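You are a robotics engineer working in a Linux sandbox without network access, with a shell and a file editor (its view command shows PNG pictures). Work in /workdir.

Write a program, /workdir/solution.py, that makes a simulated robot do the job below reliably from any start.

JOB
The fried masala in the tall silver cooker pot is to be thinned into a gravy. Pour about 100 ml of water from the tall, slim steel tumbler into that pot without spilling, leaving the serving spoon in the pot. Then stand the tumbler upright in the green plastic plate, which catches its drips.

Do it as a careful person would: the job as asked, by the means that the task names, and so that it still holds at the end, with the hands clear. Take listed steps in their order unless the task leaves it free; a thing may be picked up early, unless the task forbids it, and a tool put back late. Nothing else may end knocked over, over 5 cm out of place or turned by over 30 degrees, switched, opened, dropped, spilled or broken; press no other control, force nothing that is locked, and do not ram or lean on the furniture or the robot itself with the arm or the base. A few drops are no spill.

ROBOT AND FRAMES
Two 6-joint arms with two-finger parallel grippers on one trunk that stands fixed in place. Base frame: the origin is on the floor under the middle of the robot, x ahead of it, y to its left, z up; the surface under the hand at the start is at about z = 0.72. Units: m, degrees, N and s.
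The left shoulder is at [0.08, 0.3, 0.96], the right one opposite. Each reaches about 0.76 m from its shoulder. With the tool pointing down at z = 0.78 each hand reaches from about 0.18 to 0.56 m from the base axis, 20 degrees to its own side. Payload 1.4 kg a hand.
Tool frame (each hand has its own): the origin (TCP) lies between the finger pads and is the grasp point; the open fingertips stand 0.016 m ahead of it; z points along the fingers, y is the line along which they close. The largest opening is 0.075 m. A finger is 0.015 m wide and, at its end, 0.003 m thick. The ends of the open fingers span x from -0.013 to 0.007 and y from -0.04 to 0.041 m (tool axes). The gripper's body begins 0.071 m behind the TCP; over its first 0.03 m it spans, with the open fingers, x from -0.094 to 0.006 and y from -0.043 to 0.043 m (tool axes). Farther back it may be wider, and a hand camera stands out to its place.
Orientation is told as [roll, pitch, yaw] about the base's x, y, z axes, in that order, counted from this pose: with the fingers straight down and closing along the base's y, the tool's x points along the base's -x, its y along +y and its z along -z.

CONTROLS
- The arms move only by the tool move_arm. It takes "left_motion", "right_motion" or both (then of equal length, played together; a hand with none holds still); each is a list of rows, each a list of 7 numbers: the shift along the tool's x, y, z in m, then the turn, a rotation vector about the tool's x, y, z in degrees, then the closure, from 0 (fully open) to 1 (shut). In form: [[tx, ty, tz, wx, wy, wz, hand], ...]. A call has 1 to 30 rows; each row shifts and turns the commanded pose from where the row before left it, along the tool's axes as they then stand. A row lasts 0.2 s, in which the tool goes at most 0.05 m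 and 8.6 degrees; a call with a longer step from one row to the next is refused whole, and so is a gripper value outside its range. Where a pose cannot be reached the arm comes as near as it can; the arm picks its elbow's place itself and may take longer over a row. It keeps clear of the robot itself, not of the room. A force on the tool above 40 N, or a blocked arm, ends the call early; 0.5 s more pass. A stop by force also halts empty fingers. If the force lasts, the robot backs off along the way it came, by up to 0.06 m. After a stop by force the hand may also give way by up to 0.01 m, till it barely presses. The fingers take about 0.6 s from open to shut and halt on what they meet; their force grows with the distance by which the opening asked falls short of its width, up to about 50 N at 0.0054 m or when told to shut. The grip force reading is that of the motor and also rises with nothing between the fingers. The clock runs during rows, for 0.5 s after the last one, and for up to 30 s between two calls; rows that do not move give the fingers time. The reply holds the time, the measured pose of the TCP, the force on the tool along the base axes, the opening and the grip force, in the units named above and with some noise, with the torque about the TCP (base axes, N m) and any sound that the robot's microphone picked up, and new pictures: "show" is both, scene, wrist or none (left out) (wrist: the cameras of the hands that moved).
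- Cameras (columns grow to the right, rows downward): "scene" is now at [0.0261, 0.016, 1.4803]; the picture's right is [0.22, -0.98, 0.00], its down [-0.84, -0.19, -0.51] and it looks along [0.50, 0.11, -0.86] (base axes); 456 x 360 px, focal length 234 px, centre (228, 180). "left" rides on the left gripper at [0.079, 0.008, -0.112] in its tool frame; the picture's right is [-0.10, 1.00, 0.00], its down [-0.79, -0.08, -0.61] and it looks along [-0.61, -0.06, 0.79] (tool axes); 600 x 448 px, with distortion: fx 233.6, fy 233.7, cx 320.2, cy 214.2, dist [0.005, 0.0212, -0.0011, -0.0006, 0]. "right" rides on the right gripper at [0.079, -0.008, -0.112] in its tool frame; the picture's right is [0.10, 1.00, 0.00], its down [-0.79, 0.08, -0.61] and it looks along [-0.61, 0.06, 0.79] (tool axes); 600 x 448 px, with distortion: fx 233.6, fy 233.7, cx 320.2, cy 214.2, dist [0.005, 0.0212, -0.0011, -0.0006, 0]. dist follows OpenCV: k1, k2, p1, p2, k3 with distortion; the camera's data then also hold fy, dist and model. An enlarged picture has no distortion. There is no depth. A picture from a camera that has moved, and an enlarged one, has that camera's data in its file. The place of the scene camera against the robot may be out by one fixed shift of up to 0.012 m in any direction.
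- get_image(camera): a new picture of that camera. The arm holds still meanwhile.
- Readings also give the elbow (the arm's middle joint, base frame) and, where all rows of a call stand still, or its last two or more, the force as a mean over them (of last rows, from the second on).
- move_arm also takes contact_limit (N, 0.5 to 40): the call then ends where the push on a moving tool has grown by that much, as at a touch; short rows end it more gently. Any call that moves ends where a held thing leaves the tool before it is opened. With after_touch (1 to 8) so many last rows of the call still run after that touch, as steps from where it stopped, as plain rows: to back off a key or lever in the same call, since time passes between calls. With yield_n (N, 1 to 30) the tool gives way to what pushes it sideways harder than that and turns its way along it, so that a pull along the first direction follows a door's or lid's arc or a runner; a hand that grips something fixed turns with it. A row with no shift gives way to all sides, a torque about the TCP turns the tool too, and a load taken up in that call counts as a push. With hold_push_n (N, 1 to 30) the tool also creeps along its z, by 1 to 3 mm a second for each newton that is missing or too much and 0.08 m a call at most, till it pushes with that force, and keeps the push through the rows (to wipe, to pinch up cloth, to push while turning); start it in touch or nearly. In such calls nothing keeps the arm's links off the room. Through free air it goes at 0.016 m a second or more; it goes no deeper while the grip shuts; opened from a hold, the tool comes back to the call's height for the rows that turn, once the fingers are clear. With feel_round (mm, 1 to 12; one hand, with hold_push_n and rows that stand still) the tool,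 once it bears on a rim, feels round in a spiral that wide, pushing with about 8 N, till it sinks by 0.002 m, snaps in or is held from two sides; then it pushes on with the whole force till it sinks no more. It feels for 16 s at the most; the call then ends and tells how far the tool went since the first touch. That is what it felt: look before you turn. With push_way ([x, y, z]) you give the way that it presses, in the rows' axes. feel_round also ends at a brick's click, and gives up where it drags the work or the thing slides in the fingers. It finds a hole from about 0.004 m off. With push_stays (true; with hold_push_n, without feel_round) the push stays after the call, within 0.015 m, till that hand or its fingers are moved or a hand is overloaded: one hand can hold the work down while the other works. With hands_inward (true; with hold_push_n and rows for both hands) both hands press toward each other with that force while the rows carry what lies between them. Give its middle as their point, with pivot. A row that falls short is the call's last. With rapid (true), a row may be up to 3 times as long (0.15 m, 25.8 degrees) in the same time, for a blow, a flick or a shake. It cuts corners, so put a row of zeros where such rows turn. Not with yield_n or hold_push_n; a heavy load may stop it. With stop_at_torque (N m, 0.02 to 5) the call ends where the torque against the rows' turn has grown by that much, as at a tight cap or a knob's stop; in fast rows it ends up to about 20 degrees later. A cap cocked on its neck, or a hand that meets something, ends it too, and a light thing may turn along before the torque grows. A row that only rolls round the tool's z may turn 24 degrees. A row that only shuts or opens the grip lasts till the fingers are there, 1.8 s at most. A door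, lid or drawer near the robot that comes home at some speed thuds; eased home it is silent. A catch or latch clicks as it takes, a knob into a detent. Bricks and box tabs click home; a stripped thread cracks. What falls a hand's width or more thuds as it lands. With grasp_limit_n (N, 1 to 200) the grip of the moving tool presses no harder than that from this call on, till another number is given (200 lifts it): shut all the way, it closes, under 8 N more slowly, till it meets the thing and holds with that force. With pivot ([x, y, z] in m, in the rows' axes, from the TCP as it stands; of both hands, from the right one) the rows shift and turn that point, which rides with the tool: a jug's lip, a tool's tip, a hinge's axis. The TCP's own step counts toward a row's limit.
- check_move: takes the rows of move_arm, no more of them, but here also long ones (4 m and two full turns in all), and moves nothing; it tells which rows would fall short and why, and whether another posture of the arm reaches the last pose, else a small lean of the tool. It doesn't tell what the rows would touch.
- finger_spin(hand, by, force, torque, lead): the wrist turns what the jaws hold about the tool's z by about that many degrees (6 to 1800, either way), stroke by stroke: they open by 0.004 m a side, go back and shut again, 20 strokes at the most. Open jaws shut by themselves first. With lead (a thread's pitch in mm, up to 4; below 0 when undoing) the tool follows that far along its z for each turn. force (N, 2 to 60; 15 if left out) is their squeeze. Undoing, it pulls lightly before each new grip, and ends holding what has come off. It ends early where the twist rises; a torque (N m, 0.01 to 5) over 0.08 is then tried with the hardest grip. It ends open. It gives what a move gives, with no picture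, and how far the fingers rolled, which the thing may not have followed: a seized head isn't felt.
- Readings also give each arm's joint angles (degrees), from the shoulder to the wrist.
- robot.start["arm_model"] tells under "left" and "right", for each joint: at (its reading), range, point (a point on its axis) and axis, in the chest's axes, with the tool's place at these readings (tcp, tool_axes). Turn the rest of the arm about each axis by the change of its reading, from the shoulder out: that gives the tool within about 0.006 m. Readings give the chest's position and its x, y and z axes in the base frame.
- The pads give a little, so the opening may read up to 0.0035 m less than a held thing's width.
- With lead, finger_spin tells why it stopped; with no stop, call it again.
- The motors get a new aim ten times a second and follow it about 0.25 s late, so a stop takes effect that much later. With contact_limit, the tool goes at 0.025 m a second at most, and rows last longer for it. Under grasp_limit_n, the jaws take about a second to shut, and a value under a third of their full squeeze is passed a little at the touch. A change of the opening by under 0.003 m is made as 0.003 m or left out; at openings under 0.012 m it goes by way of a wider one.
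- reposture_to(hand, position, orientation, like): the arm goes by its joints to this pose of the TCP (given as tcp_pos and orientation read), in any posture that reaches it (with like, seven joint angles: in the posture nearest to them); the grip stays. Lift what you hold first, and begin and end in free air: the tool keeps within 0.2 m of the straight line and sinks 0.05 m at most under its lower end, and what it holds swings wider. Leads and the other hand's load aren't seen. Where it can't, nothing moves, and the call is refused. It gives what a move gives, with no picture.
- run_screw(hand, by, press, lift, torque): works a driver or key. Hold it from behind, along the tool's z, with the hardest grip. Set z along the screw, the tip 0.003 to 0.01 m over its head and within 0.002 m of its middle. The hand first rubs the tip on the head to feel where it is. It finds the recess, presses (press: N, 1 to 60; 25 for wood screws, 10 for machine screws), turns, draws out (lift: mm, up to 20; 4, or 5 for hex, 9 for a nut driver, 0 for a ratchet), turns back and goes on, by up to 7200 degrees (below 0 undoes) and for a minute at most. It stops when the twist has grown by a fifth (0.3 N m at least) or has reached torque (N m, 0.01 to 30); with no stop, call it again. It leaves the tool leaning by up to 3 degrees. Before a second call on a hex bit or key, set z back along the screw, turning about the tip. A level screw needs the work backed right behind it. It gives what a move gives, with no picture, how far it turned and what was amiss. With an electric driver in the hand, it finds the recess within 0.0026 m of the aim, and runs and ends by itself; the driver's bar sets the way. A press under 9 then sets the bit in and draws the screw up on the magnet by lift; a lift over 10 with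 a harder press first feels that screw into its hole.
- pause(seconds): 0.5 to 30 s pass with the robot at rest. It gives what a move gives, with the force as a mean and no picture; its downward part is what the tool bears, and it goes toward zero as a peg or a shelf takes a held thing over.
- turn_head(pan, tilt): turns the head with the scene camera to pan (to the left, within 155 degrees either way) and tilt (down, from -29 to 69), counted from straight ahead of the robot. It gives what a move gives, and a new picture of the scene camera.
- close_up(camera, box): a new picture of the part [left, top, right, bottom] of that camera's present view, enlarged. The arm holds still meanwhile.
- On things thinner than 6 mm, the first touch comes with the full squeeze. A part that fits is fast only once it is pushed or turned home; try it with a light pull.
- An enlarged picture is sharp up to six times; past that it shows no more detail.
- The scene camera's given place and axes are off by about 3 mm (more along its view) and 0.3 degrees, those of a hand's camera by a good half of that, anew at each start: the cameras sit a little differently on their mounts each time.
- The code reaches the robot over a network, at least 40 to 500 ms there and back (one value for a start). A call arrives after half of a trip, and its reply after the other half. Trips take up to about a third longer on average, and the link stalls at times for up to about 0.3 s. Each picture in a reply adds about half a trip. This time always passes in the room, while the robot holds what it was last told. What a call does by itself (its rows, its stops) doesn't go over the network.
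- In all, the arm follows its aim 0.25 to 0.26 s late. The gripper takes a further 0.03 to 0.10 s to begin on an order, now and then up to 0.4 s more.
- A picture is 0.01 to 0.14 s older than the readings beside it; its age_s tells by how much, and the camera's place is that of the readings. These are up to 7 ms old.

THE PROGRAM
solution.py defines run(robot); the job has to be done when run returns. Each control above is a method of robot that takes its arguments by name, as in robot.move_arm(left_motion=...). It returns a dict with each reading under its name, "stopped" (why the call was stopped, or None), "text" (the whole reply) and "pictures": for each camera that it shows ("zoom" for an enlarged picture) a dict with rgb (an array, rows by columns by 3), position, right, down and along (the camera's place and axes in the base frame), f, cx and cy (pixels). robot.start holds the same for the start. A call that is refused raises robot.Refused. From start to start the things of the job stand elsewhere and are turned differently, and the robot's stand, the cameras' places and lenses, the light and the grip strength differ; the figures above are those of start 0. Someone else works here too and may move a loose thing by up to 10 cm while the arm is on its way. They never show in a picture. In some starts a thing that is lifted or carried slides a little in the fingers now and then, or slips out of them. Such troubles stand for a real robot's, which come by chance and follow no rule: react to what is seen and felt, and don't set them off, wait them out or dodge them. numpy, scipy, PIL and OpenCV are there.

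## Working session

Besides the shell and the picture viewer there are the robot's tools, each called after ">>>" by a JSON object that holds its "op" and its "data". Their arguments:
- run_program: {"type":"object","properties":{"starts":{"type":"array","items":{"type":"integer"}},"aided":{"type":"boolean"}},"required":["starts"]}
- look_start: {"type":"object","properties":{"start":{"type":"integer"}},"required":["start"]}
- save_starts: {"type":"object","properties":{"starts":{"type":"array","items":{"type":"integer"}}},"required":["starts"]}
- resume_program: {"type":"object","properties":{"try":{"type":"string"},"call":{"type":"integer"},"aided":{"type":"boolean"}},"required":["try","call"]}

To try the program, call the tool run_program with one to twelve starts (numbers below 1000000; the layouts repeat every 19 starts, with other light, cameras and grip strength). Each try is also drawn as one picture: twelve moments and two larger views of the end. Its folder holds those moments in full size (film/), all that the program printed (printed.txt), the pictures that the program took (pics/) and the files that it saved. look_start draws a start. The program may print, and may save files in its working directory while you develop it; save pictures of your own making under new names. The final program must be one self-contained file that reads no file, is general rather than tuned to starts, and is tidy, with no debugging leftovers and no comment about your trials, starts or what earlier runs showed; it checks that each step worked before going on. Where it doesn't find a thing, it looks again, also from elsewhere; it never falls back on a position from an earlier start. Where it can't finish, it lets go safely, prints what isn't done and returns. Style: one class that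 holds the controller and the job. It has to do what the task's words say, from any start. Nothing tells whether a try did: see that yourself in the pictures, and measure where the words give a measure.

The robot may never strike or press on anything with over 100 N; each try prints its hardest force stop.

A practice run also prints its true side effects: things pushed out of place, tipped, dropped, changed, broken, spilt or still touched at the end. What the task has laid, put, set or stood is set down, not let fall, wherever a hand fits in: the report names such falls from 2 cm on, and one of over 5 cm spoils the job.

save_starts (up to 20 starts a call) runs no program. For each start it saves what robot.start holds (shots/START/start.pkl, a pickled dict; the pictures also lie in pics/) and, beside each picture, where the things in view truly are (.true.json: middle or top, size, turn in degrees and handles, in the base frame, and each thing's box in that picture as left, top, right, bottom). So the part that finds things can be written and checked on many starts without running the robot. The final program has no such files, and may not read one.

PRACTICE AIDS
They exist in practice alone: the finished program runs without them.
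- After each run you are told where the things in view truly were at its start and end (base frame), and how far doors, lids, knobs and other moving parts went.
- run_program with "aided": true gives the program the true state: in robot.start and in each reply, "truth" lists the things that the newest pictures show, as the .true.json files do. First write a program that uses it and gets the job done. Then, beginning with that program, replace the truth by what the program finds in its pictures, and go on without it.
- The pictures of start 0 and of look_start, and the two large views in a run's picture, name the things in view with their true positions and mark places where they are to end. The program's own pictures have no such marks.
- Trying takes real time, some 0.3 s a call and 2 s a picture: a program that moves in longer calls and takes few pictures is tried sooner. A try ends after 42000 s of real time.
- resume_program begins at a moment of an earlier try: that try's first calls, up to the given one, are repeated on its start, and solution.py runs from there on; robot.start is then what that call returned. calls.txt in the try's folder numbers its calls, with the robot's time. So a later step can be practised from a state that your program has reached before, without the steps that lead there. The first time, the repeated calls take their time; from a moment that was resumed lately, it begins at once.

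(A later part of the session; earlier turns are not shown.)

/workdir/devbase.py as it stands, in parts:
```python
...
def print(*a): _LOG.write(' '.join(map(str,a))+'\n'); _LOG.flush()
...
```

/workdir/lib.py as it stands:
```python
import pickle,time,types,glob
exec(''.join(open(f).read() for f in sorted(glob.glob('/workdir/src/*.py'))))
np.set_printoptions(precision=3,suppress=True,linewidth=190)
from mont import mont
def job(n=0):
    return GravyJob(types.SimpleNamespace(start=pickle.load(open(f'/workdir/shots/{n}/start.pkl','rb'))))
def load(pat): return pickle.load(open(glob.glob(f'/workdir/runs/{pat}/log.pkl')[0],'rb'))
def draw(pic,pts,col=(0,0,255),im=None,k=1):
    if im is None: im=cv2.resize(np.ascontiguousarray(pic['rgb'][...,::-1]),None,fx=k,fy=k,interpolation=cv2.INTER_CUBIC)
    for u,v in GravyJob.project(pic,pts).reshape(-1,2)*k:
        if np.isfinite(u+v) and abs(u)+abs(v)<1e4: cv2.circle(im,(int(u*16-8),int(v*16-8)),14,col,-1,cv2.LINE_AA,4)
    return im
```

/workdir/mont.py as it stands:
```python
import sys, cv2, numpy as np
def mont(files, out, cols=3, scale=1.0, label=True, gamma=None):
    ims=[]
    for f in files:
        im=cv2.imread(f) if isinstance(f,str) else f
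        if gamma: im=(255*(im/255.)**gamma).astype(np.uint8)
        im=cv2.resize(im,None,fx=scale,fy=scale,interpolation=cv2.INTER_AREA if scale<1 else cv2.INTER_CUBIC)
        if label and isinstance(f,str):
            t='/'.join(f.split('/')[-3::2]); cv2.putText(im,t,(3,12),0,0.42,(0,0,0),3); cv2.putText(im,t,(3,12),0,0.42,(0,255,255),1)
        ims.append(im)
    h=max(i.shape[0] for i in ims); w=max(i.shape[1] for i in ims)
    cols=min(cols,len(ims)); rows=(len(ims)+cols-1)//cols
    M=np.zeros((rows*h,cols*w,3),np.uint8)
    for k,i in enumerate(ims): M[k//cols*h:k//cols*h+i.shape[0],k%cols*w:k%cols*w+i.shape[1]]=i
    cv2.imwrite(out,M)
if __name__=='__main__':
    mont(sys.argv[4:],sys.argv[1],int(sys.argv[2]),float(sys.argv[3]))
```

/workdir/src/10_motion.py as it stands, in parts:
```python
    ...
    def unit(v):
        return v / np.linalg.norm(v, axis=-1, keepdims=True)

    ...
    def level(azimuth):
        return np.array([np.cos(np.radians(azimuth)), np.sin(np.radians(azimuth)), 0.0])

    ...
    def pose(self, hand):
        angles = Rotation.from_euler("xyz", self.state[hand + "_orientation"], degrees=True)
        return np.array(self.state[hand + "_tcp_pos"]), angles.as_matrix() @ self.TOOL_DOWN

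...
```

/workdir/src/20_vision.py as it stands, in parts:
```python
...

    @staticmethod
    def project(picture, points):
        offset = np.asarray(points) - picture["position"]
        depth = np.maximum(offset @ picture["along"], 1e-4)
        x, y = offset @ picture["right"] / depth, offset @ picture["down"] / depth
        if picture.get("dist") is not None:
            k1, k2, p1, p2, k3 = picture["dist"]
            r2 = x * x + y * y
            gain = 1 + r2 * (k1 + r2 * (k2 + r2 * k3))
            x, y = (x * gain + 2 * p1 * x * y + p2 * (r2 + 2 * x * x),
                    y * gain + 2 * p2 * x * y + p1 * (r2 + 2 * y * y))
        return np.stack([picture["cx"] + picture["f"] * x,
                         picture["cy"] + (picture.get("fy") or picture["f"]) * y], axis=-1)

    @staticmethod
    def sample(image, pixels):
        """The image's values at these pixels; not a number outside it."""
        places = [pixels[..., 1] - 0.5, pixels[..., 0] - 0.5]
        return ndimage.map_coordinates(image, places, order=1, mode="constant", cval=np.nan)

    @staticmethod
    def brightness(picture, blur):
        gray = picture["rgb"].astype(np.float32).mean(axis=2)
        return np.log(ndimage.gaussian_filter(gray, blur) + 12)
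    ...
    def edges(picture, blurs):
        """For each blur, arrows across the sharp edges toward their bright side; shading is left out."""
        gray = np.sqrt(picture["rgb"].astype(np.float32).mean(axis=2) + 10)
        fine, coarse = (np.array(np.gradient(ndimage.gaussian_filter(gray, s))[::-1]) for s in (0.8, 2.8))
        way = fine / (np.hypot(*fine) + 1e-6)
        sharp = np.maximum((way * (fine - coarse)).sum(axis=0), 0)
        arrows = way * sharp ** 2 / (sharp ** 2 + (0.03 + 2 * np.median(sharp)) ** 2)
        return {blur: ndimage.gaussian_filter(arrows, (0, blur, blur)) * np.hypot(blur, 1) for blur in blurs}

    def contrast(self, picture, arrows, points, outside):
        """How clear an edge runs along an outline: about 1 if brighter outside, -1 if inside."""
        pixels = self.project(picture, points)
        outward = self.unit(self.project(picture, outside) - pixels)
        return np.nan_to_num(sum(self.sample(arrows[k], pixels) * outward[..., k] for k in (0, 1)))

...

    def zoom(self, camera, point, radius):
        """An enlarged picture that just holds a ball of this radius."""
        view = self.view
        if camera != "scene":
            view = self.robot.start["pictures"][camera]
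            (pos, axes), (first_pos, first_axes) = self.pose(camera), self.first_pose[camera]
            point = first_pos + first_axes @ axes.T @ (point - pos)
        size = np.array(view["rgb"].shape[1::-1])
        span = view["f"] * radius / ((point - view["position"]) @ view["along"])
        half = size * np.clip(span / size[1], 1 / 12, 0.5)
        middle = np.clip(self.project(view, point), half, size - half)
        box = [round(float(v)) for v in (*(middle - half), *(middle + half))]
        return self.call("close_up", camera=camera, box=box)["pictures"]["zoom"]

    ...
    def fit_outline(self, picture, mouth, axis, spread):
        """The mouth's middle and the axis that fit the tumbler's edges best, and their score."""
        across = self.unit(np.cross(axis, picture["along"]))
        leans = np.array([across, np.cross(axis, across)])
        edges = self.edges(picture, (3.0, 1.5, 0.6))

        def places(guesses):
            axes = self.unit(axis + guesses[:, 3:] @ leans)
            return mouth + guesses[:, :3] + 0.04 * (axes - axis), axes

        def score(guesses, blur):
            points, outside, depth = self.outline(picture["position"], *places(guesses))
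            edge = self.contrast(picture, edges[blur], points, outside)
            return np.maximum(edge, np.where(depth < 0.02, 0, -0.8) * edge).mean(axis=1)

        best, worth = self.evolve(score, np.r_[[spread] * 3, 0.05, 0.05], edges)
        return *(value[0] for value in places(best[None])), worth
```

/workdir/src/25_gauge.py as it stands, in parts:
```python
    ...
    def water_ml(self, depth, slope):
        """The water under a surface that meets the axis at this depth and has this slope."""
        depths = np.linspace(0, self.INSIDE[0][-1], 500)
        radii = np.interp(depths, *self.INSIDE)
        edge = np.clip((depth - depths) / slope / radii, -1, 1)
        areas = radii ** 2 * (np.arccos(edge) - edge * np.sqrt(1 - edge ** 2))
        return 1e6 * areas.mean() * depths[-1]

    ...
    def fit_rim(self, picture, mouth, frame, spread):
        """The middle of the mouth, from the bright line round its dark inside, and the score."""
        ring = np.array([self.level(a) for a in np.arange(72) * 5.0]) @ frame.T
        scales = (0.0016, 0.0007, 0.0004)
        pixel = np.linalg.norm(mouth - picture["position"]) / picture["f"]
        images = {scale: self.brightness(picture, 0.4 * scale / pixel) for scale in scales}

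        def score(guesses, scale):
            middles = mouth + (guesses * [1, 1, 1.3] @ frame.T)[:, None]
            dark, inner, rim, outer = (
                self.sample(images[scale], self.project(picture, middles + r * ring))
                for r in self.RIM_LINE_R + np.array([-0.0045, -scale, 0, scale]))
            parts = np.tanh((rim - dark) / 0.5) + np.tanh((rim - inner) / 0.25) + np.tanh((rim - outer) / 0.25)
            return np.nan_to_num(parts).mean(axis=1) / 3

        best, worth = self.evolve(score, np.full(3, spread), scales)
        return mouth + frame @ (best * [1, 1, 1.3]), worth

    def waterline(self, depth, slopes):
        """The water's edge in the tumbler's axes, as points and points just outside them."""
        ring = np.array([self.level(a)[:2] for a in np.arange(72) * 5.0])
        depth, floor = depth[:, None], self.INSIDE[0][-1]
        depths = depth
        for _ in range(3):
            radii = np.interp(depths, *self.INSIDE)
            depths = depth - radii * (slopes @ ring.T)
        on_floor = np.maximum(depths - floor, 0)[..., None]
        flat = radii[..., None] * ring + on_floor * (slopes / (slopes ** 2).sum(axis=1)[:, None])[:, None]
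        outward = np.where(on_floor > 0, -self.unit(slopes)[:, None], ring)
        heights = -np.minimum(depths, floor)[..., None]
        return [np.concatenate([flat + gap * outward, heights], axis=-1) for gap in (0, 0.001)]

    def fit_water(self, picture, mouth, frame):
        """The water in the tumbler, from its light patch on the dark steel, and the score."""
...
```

View /tmp/m2.png

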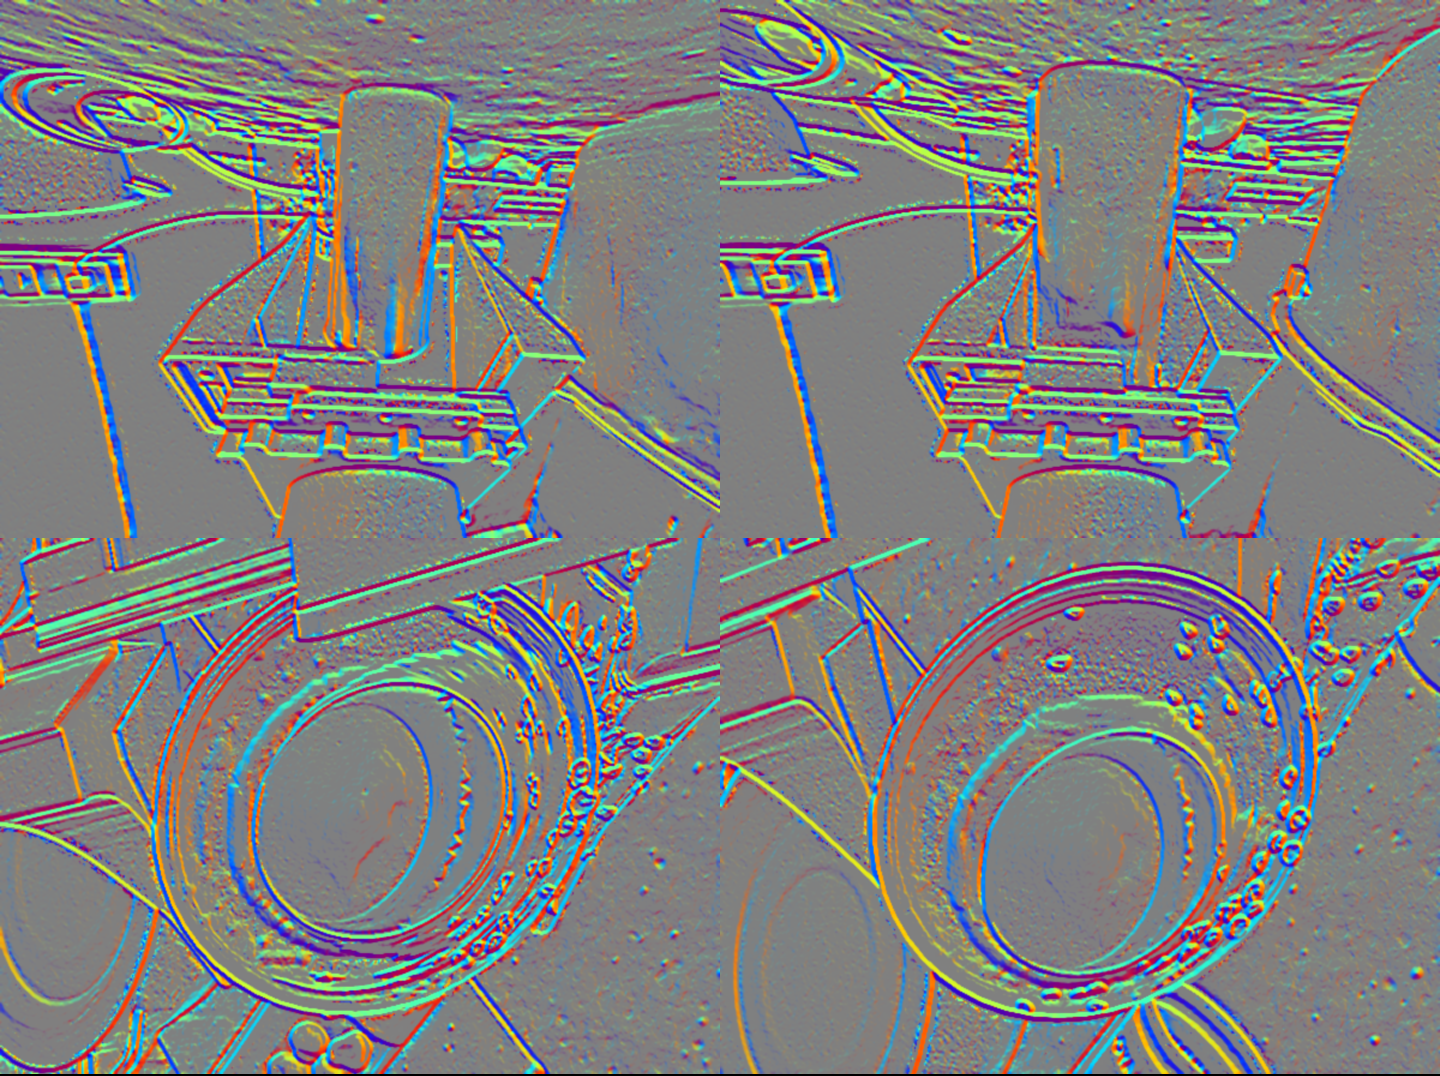

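```bash
cd /workdir; sed -i 's/(0.03 + 2 \* np.median(sharp))/(0.06 + 3 * np.median(sharp))/' src/20_vision.py; cat > t10.py <<'EOF'
from lib import *
import sys,re
from multiprocessing import Pool
J=job()
def f(a):
    run,e=a
    pic=e['pics']['zoom']; J.state=e['read']; p,R=J.pose('right'); m0,F=e['m'],R@e['held'][1]
    m,w=J.fit_rim(pic,m0,F,0.003)
    ml,w2=J.fit_water(pic,m,F); b,pts,d,s=J.last
    t=f"{run} {e['tag']} {(F.T@(m-m0)*1000).round(1)} D {np.linalg.norm(m-pic['position'])*1000:.1f} {w:.2f} ml {ml:.1f} {w2:.2f} d0 {d*1000:.1f} {b[1:3]} {np.degrees(b[3:]).round(1)} tilt {np.degrees(np.arctan(np.linalg.norm(s))):.1f}"
    im=draw(pic,pts); im=draw(pic,m+J.RIM_LINE_R*np.array([J.level(a) for a in range(0,360,10)])@F.T,(0,255,0),im)
    return t,(255*(im[:,90:540]/255.)**0.7).astype(np.uint8)
A=[(run,e) for run in sys.argv[2:] for e in load(run) if re.match(sys.argv[1],e['tag']) and e['cam']=='left']
with Pool() as P: out=P.map(f,A)
for t,_ in out: print(t)
mont([i for _,i in out],'/tmp/m.png',4,1.0)
EOF
python3 t10.py 'g' 008_start1 008_start2 008_start4; python3 t10.py 'g._0.21' 008_start1 008_start2 008_start4 >/dev/null
```

```text
008_start1 g0_0.29 [ 0.2 -0.   0.6] D 280.4 0.40 ml 0.0 0.29 d0 158.4 [ 0.107 -0.053] [2.5 0.9] tilt 44.3
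008_start1 g0_0.16 [-0.  -0.  -0.1] D 154.2 0.70 ml 0.0 0.34 d0 162.4 [ 0.182 -0.09 ] [6.2 1.5] tilt 44.3
008_start1 g0_0.21 [ 0.6 -0.3 -2.2] D 202.1 0.41 ml 0.0 0.34 d0 159.9 [ 0.04  -0.001] [5.9 1.7] tilt 45.1
008_start1 g1_0.21 [ 0.6 -0.1 -3.7] D 202.2 0.37 ml 143.6 0.73 d0 67.5 [-0.04   0.086] [-2.9  1.3] tilt 46.9
008_start1 g2_0.21 [ 0.6 -0.3 -1.9] D 202.7 0.29 ml 122.9 0.45 d0 75.6 [ 0.036 -0.121] [-2.8  1.2] tilt 41.8
008_start1 g3_0.29 [ 0.2 -0.1 -0.7] D 278.2 0.30 ml 118.0 0.39 d0 77.6 [ 0.027 -0.092] [-2.8  0.9] tilt 42.8
008_start1 g3_0.16 [-0.1 -0.1 -0.1] D 152.0 0.66 ml 0.0 0.40 d0 157.2 [ 0.073 -0.034] [ 8.1 -0.3] tilt 44.8
008_start1 g3_0.21 [ 0.1 -0.4 -0.4] D 199.3 0.35 ml 125.5 0.47 d0 74.5 [ 0.088 -0.226] [-2.7  1.2] tilt 39.4
008_start2 g0_0.29 [ 0.  -0.1  0.7] D 291.4 0.64 ml 131.5 1.00 d0 72.3 [-0.117  0.119] [-0.4 -3. ] tilt 47.3
008_start2 g0_0.16 [ 0.1 -0.   0.1] D 167.9 0.59 ml 157.8 0.77 d0 61.9 [ 0.134 -0.035] [-1.8 -2.1] tilt 45.0
008_start2 g0_0.21 [-0.  -0.1 -0.1] D 215.4 0.67 ml 0.0 0.32 d0 152.6 [ 0.121 -0.059] [ 5.5 -0.1] tilt 44.2
008_start2 g1_0.21 [-0.1 -0.1  0. ] D 213.4 0.60 ml 148.0 0.56 d0 65.6 [ 0.16 -0.19] [-1.9 -2.6] tilt 41.4
008_start2 g2_0.21 [-0.1  0.1  0.1] D 214.6 0.57 ml 99.4 0.51 d0 85.1 [0.049 0.052] [-2.  -3.6] tilt 46.7
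008_start2 g3_0.29 [-0.  -0.  -0.1] D 288.8 0.58 ml 134.6 0.42 d0 70.9 [ 0.042 -0.222] [-1.6 -2.9] tilt 38.7
008_start2 g3_0.16 [-0.1 -0.1 -0.1] D 169.4 0.55 ml 123.5 0.42 d0 75.3 [-0.192 -0.224] [-2.6 -2.8] tilt 36.6
008_start2 g3_0.21 [-0.  -0.1 -0.2] D 214.1 0.61 ml 126.1 0.46 d0 74.3 [-0.069 -0.144] [-2.4 -2.6] tilt 40.1
008_start4 g0_0.29 [0.3 0.2 2. ] D 288.6 0.53 ml 0.0 0.42 d0 156.1 [ 0.136 -0.067] [ 2.9 -1.9] tilt 44.6
008_start4 g0_0.16 [0.3 0.3 1.7] D 164.4 0.51 ml 0.0 0.32 d0 174.4 [ 0.127 -0.053] [ 0.6 -0. ] tilt 44.8
008_start4 g0_0.21 [0.4 0.4 2.3] D 210.6 0.52 ml 0.0 0.34 d0 175.8 [ 0.158 -0.096] [-1.   2.4] tilt 44.1
008_start4 g1_0.21 [0.3 0.  2.1] D 210.5 0.47 ml 125.3 0.71 d0 74.7 [-0.045  0.088] [-1.8 -0.3] tilt 47.2
008_start4 g2_0.21 [ 0.2 -0.   2.2] D 208.2 0.46 ml 112.5 0.59 d0 79.8 [-0.041 -0.1  ] [-1.9 -1. ] tilt 41.7
008_start4 g3_0.29 [ 0.1 -0.4 -0.2] D 286.4 0.47 ml 131.4 0.60 d0 72.2 [-0.059 -0.162] [-1.4 -1.7] tilt 39.5
008_start4 g3_0.16 [-0.1 -0.1  0.1] D 163.6 0.71 ml 126.8 0.46 d0 74.0 [ 0.001 -0.08 ] [-1.8 -1.2] tilt 42.6
008_start4 g3_0.21 [0.3 0.1 1.9] D 207.6 0.50 ml 120.1 0.56 d0 76.7 [-0.034 -0.086] [-1.9 -1.6] tilt 42.2
```

View /tmp/m.png

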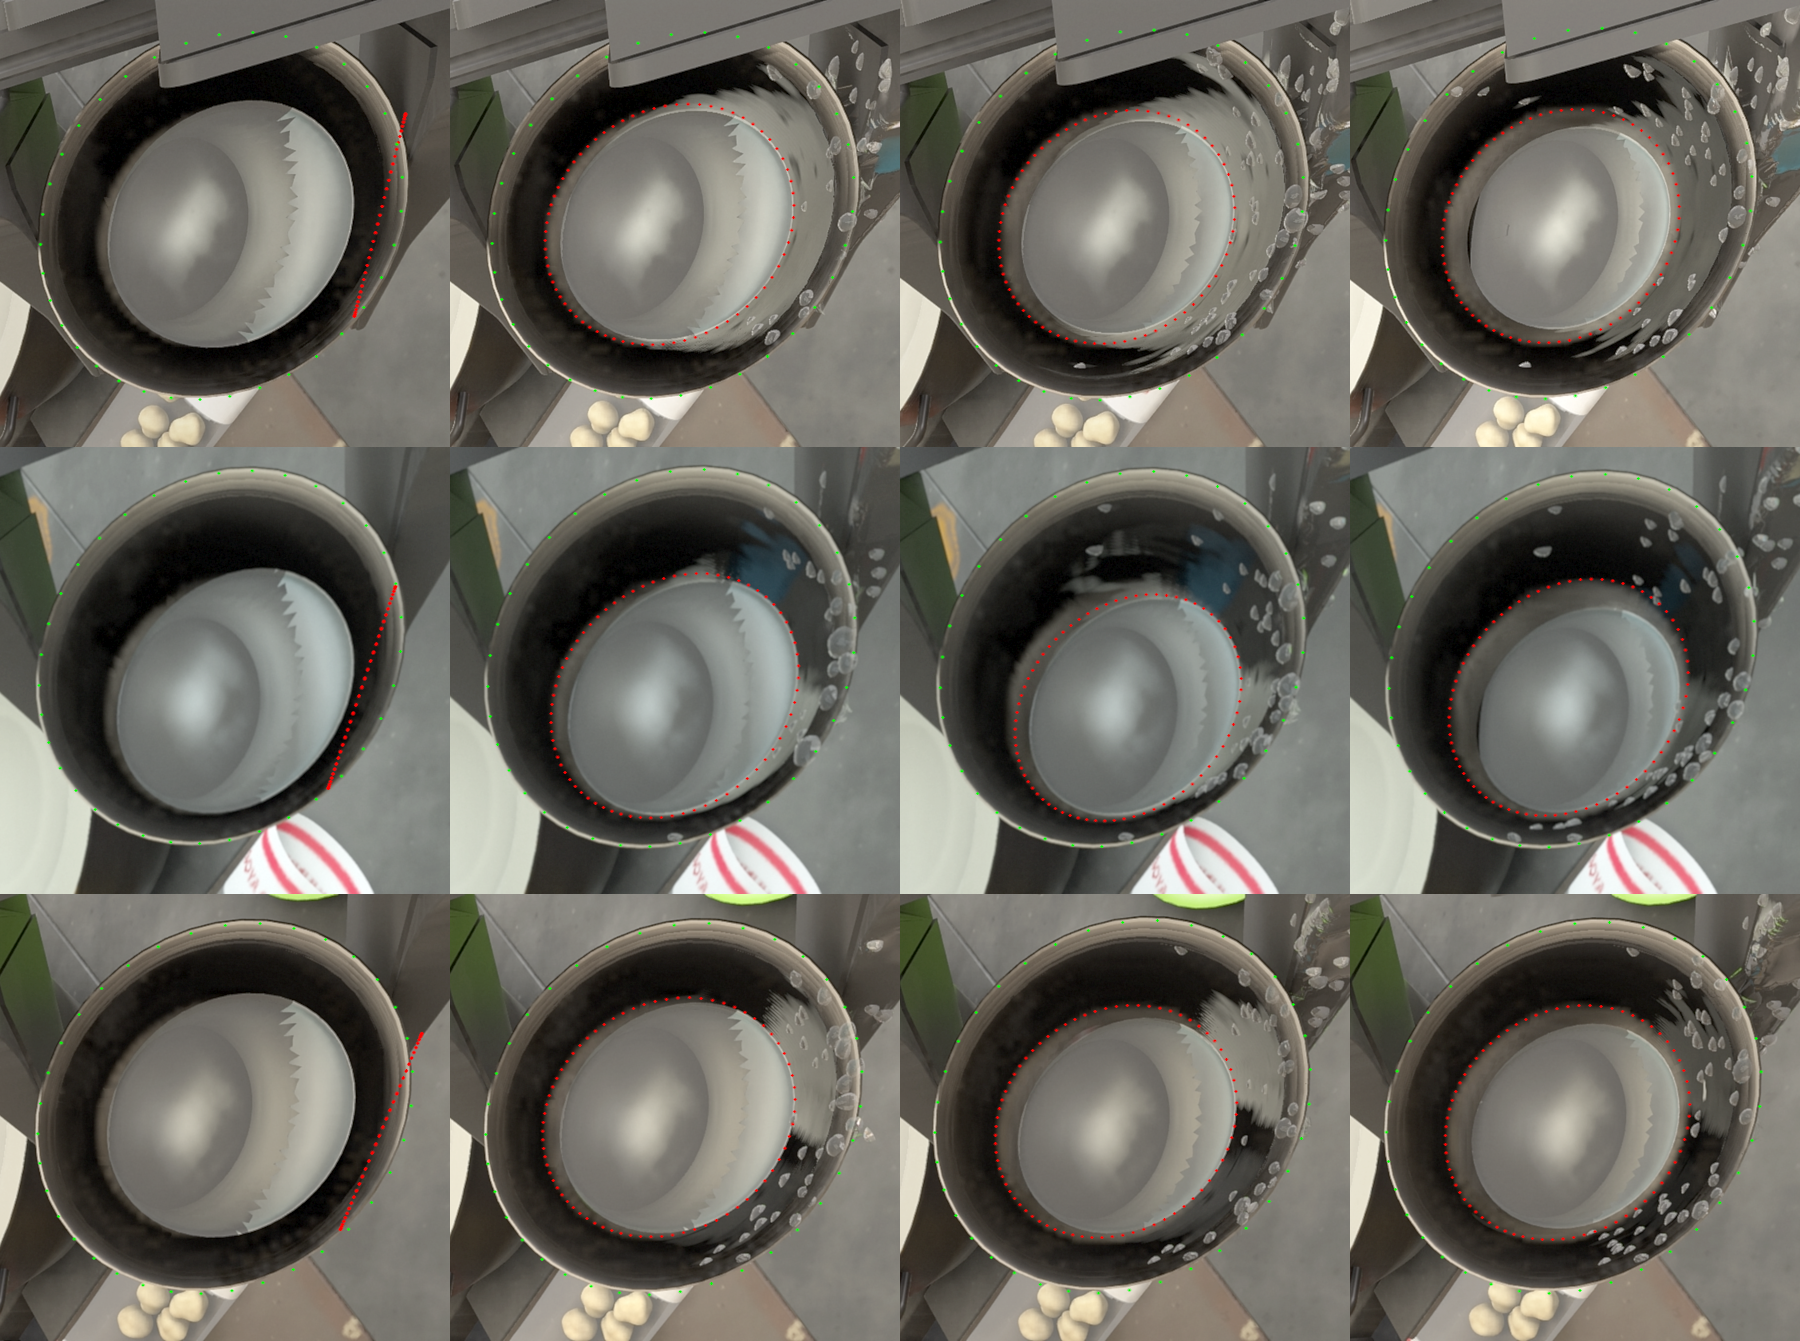

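```bash
cd /workdir; cat > t13.py <<'EOF'
from lib import *
J=job(); ims=[]
a=np.arange(0,360,0.6); ring=np.array([J.level(x) for x in a]); rr=np.arange(0.036,0.011,-0.00008)
for run,tag in (('008_start1','g1_0.21'),('008_start1','g3_0.21'),('008_start2','g2_0.21'),('008_start2','g3_0.21'),('008_start4','g0_0.21'),('008_start4','g2_0.21')):
    e=[e for e in load(run) if e['tag']==tag][0]
    pic=e['pics']['zoom']; J.state=e['read']; p,R=J.pose('right'); m,F=e['m'],R@e['held'][1]
    uv=J.project(pic,m+rr[:,None,None]*(ring@F.T))
    im=np.nan_to_num(np.dstack([J.sample(pic['rgb'][...,k].astype(np.float32),uv) for k in (2,1,0)]))
    ims.append((255*np.clip(im/200,0,1)**0.7).astype(np.uint8))
mont(ims,'/tmp/m.png',2,1.5)
EOF
python3 t13.py
```

```text
(no output)
```

View /tmp/m.png

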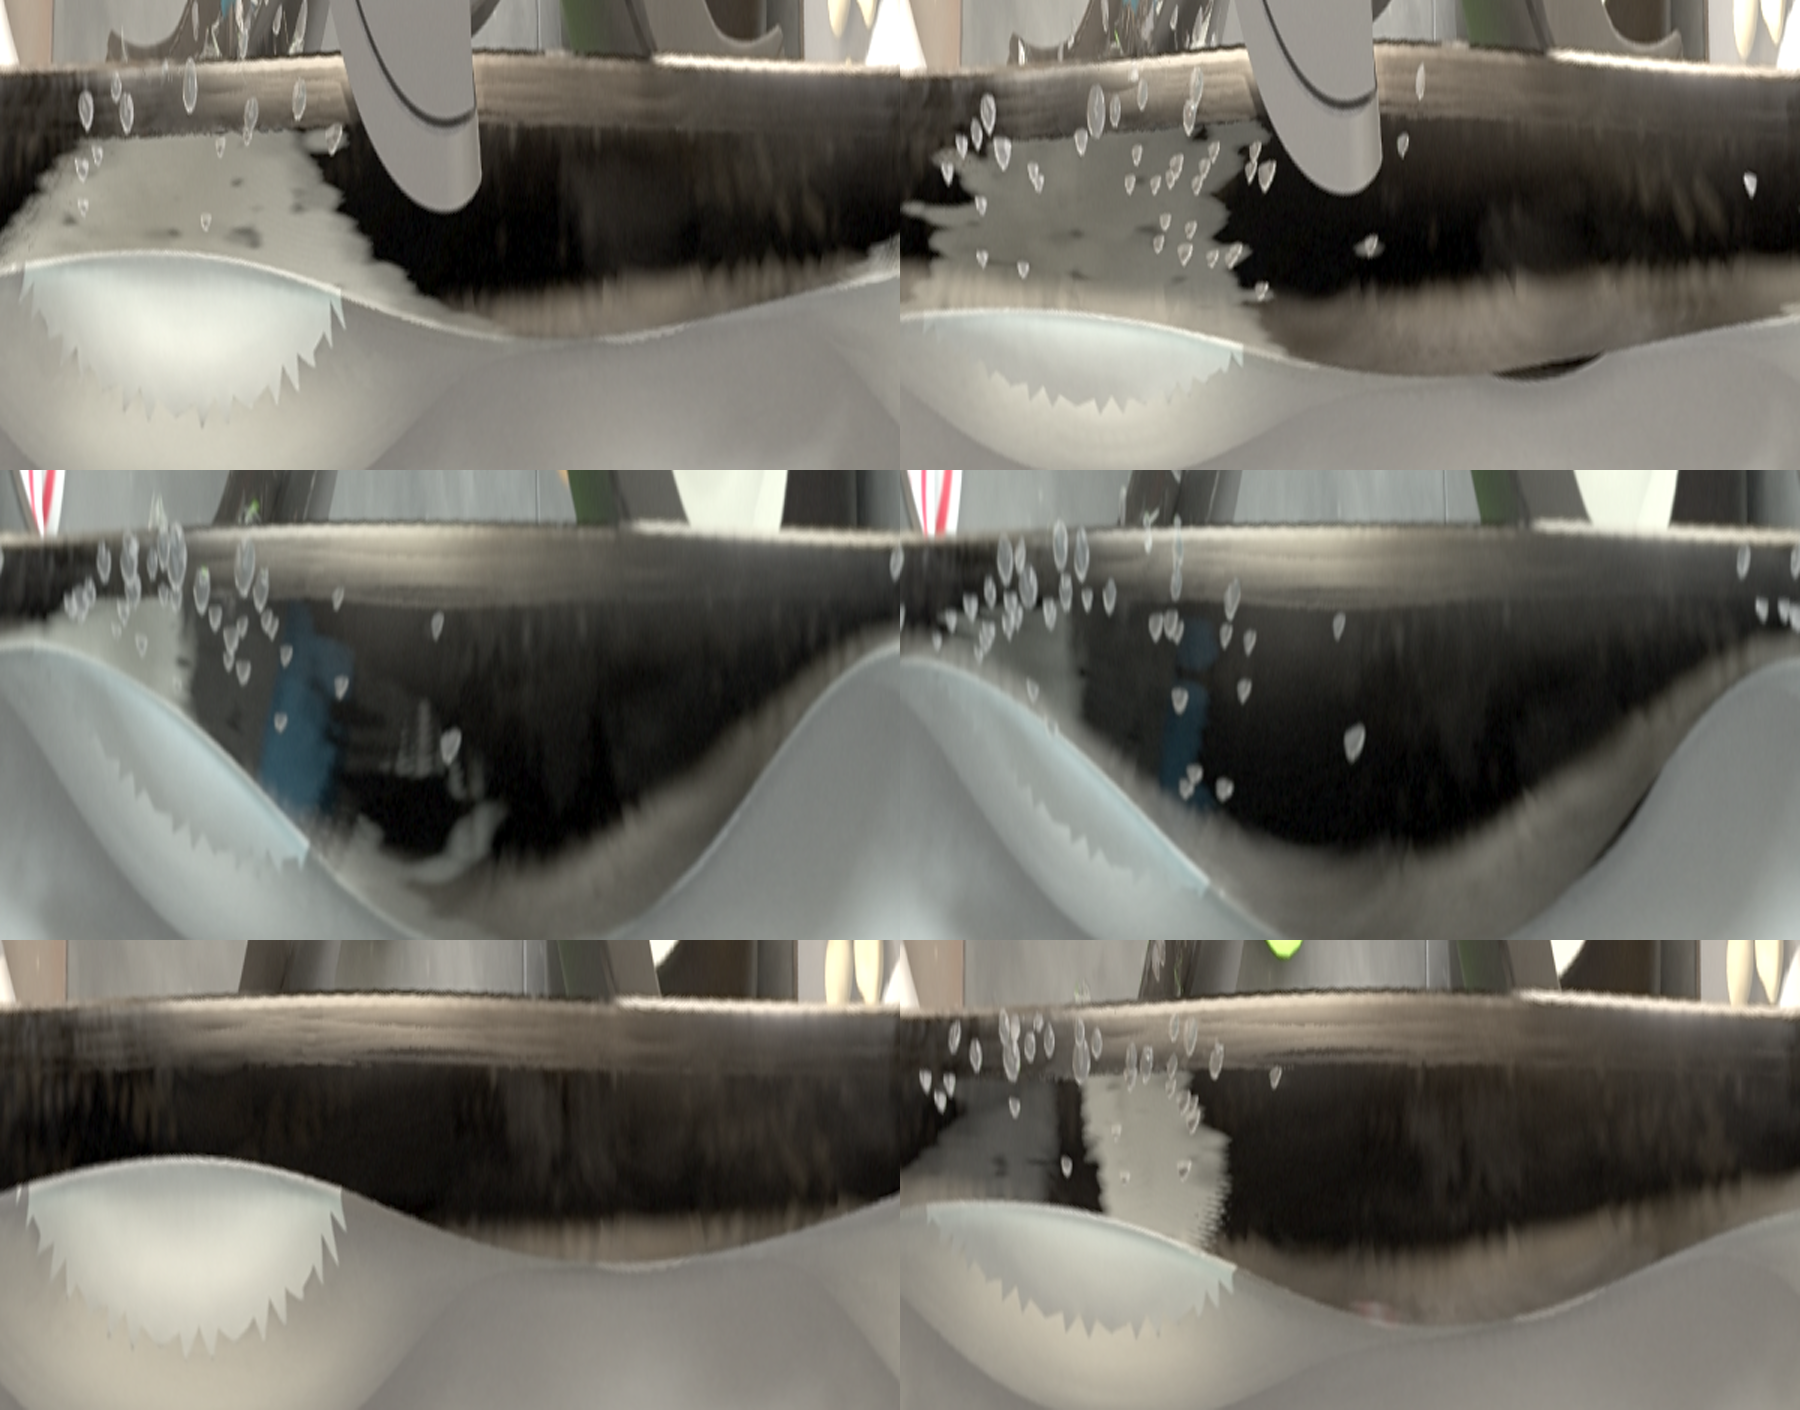

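```bash
cd /workdir; python3 - <<'EOF'
s=open('src/20_vision.py').read()
a=s.index('    @staticmethod\n    def edges('); b=s.index('    def contrast(')
s=s[:a]+'''    @staticmethod
    def edges(image, blurs):
        """For each blur, arrows across the sharp edges toward their bright side; shading is left out."""
        image = np.sqrt(image.astype(np.float32) + 30)
        fine, coarse = (np.array(np.gradient(ndimage.gaussian_filter(image, s))[::-1]) for s in (0.7, 3.5))
        strength = np.hypot(*fine) + 1e-6
        sharp = np.maximum(strength - 1.6 * np.maximum((fine * coarse).sum(axis=0), 0) / strength, 0)
        arrows = fine / strength * sharp ** 2 / (sharp ** 2 + (0.08 + 2 * np.median(sharp)) ** 2)
        return {blur: ndimage.gaussian_filter(arrows, (0, blur, blur)) * np.hypot(blur, 1) for blur in blurs}

'''+s[b:]
a=s.index('    @staticmethod\n    def evolve('); b=s.index('    def zoom(')
s=s[:a]+'''    @staticmethod
    def evolve(score, spread, scales):
        """The parameters, about zero, with the best score; coarse scales first."""
        random = np.random.default_rng(0)
        guesses, jitter = np.zeros((1, len(spread))), np.array(spread)
        for scale in scales:
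            def worth(some):
                return score(some, scale) - 0.004 * ((some / spread) ** 2).sum(axis=1)
            pool = [guesses] + [random.choice(guesses, 2000) + random.normal(size=(2000, len(spread)))
                                * jitter * share for share in (1.2, 1.2, 1, 1, 1, 0.7, 0.7, 0.4)]
            scores = np.concatenate([worth(some) for some in pool])
            keep = np.argsort(-scores)[:150]
            guesses, scores, jitter = np.vstack(pool)[keep], scores[keep], jitter * 0.2
            for _ in range(40):
                a, b, c = random.choice(guesses, (3, len(guesses)))
                trials = np.where(random.random((len(a), 1)) < 0.5, a, guesses)
                trials = trials + random.uniform(0.1, 0.7, (len(a), 1)) * (b - c)
                trial_scores = worth(trials)
                better = trial_scores > scores
                guesses[better], scores[better] = trials[better], trial_scores[better]
        return guesses[scores.argmax()], scores.max()

'''+s[b:]
s=s.replace('edges = self.edges(picture, (3.0, 1.5, 0.6))','edges = self.edges(picture["rgb"].mean(axis=2), (3.0, 1.5, 0.6))')
open('src/20_vision.py','w').write(s)
s=open('src/25_gauge.py').read()
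a=s.index('    def waterline(')
s=s[:a]+'''    def waterline(self, depth, slope):
        """The water's edge in the tumbler's axes, as points and points just outside them."""
        ring = np.array([self.level(a)[:2] for a in np.arange(72) * 5.0])
        depths, floor = depth[:, None], self.INSIDE[0][-1]
        for _ in range(3):
            radii = np.interp(depths, *self.INSIDE)
            depths = depth[:, None] - radii * (ring @ slope)
        on_floor = np.maximum(depths - floor, 0)[..., None]
        flat = radii[..., None] * ring + on_floor * slope / (slope @ slope)
        outward = np.where(on_floor > 0, -self.unit(slope), ring)
        heights = -np.minimum(depths, floor)[..., None]
        return [np.concatenate([flat + gap * outward, heights], axis=-1) for gap in (0, 0.001)]

    def fit_water(self, picture, mouth, frame):
        """The water in the tumbler, from its sharp bluish patch on the dark steel, and the score."""
        edges = self.edges(picture["rgb"][..., 2], (2.5, 0.8))
        slope = -frame[2, :2] / frame[2, 2]

        def depth(guesses):
            return np.clip(0.085 + guesses[:, 0], 0.025, 0.13)

        def edge(guesses):
            frames = frame @ Rotation.from_rotvec(guesses[:, 1:] @ np.eye(3)[:2]).as_matrix()
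            return [mouth + points @ frames.transpose(0, 2, 1)
                    for points in self.waterline(depth(guesses), slope)]

        def score(guesses, blur):
            return -self.contrast(picture, edges[blur], *edge(guesses)).mean(axis=1)

        best, worth = self.evolve(score, np.array([0.025, 0.06, 0.06]), edges)
        self.last = best, edge(best[None])[0], depth(best[None])[0], slope
        return self.water_ml(depth(best[None])[0], np.linalg.norm(slope)), worth
'''
s=s.replace("scales = (0.0016, 0.0007, 0.0004)","scales = (0.0016, 0.0007) if spread > 0.005 else (0.0007, 0.0004)")
open('src/25_gauge.py','w').write(s)
s=open('t10.py').read().replace("{b[1:3]} {np.degrees(b[3:]).round(1)}","{np.degrees(b[1:]).round(1)}").replace('0.003)','0.002)')
open('t10.py','w').write(s)
EOF
time python3 t10.py 'g' 008_start1 008_start2 008_start4; python3 t10.py 'g._0.21' 008_start1 008_start2 008_start4 >/dev/null
```

```text
008_start1 g0_0.29 [-0.5  0.   0.8] D 280.3 0.61 ml 147.9 0.78 d0 65.7 [-0.3  0.4] tilt 44.8
008_start1 g0_0.16 [-0. -0. -0.] D 154.2 0.70 ml 150.9 0.86 d0 64.5 [-0.4  0.7] tilt 44.8
008_start1 g0_0.21 [-0.1  0.  -0.1] D 200.0 0.67 ml 149.9 0.86 d0 65.0 [-0.5  0.5] tilt 44.8
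008_start1 g1_0.21 [-0.1 -0.1 -0.1] D 198.7 0.61 ml 117.3 0.74 d0 77.9 [-0.7  0.3] tilt 44.9
008_start1 g2_0.21 [-0.1 -0.  -0.1] D 200.9 0.55 ml 70.2 0.73 d0 97.0 [-0.8  0.3] tilt 45.0
008_start1 g3_0.29 [-0.4 -0.1 -1.5] D 278.9 0.53 ml 38.3 0.46 d0 111.0 [-1.  0.] tilt 45.2
008_start1 g3_0.16 [-0.1 -0.1 -0.1] D 152.0 0.66 ml 42.9 0.55 d0 108.8 [-1.   0.4] tilt 45.1
008_start1 g3_0.21 [-0.5 -0.2  0.8] D 198.1 0.64 ml 40.2 0.55 d0 110.1 [-1.   0.2] tilt 45.1
008_start2 g0_0.29 [-0.1 -0.1  0.2] D 291.9 0.72 ml 137.5 0.76 d0 69.8 [-0.1 -2.9] tilt 44.6
008_start2 g0_0.16 [-0. -0.  0.] D 167.9 0.60 ml 140.5 0.75 d0 68.7 [-0.3 -2.6] tilt 44.7
008_start2 g0_0.21 [-0.  -0.1  0. ] D 215.3 0.67 ml 139.0 0.78 d0 69.2 [-0.3 -2.9] tilt 44.7
008_start2 g1_0.21 [-0.1 -0.1 -0. ] D 213.4 0.60 ml 115.7 0.64 d0 78.5 [-0.4 -3.1] tilt 45.0
008_start2 g2_0.21 [-0.1  0.   0. ] D 214.6 0.58 ml 74.5 0.67 d0 95.2 [-0.4 -3.2] tilt 44.9
008_start2 g3_0.29 [-0.1 -0.2  0.1] D 288.6 0.61 ml 39.7 0.42 d0 110.3 [-0.3 -3.4] tilt 44.9
008_start2 g3_0.16 [-0.1 -0.1 -0.1] D 169.4 0.55 ml 44.6 0.50 d0 107.9 [-0.5 -3.2] tilt 44.9
008_start2 g3_0.21 [-0.1 -0.1 -0. ] D 213.9 0.62 ml 42.3 0.47 d0 109.0 [-0.5 -3.4] tilt 44.9
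008_start4 g0_0.29 [-0.1  0.1 -0.8] D 291.4 0.77 ml 139.1 0.87 d0 69.2 [ 0.6 -1. ] tilt 45.1
008_start4 g0_0.16 [-0.1  0.  -0.1] D 166.2 0.75 ml 142.1 0.84 d0 68.0 [ 0.4 -0.8] tilt 45.1
008_start4 g0_0.21 [-0.1  0.1 -0.2] D 213.1 0.78 ml 141.2 0.84 d0 68.4 [ 0.4 -0.9] tilt 45.1
008_start4 g1_0.21 [-0.1 -0.1 -0.1] D 212.7 0.75 ml 106.0 0.76 d0 82.4 [ 0.4 -1. ] tilt 45.1
008_start4 g2_0.21 [-0.3 -0.3 -0.3] D 210.8 0.76 ml 69.7 0.76 d0 97.2 [ 0.3 -2.2] tilt 45.0
008_start4 g3_0.29 [-0.4 -0.4  0.1] D 286.1 0.73 ml 38.2 0.52 d0 111.0 [ 0.2 -2.2] tilt 44.9
008_start4 g3_0.16 [-0.  -0.1  0. ] D 163.6 0.72 ml 45.3 0.59 d0 107.6 [ 0.2 -2.1] tilt 44.9
008_start4 g3_0.21 [-0.1 -0.2 -0.1] D 209.6 0.77 ml 42.4 0.57 d0 109.0 [ 0.2 -2.3] tilt 45.0
real	0m21.073s
user	0m34.414s
sys	0m1.732s
```

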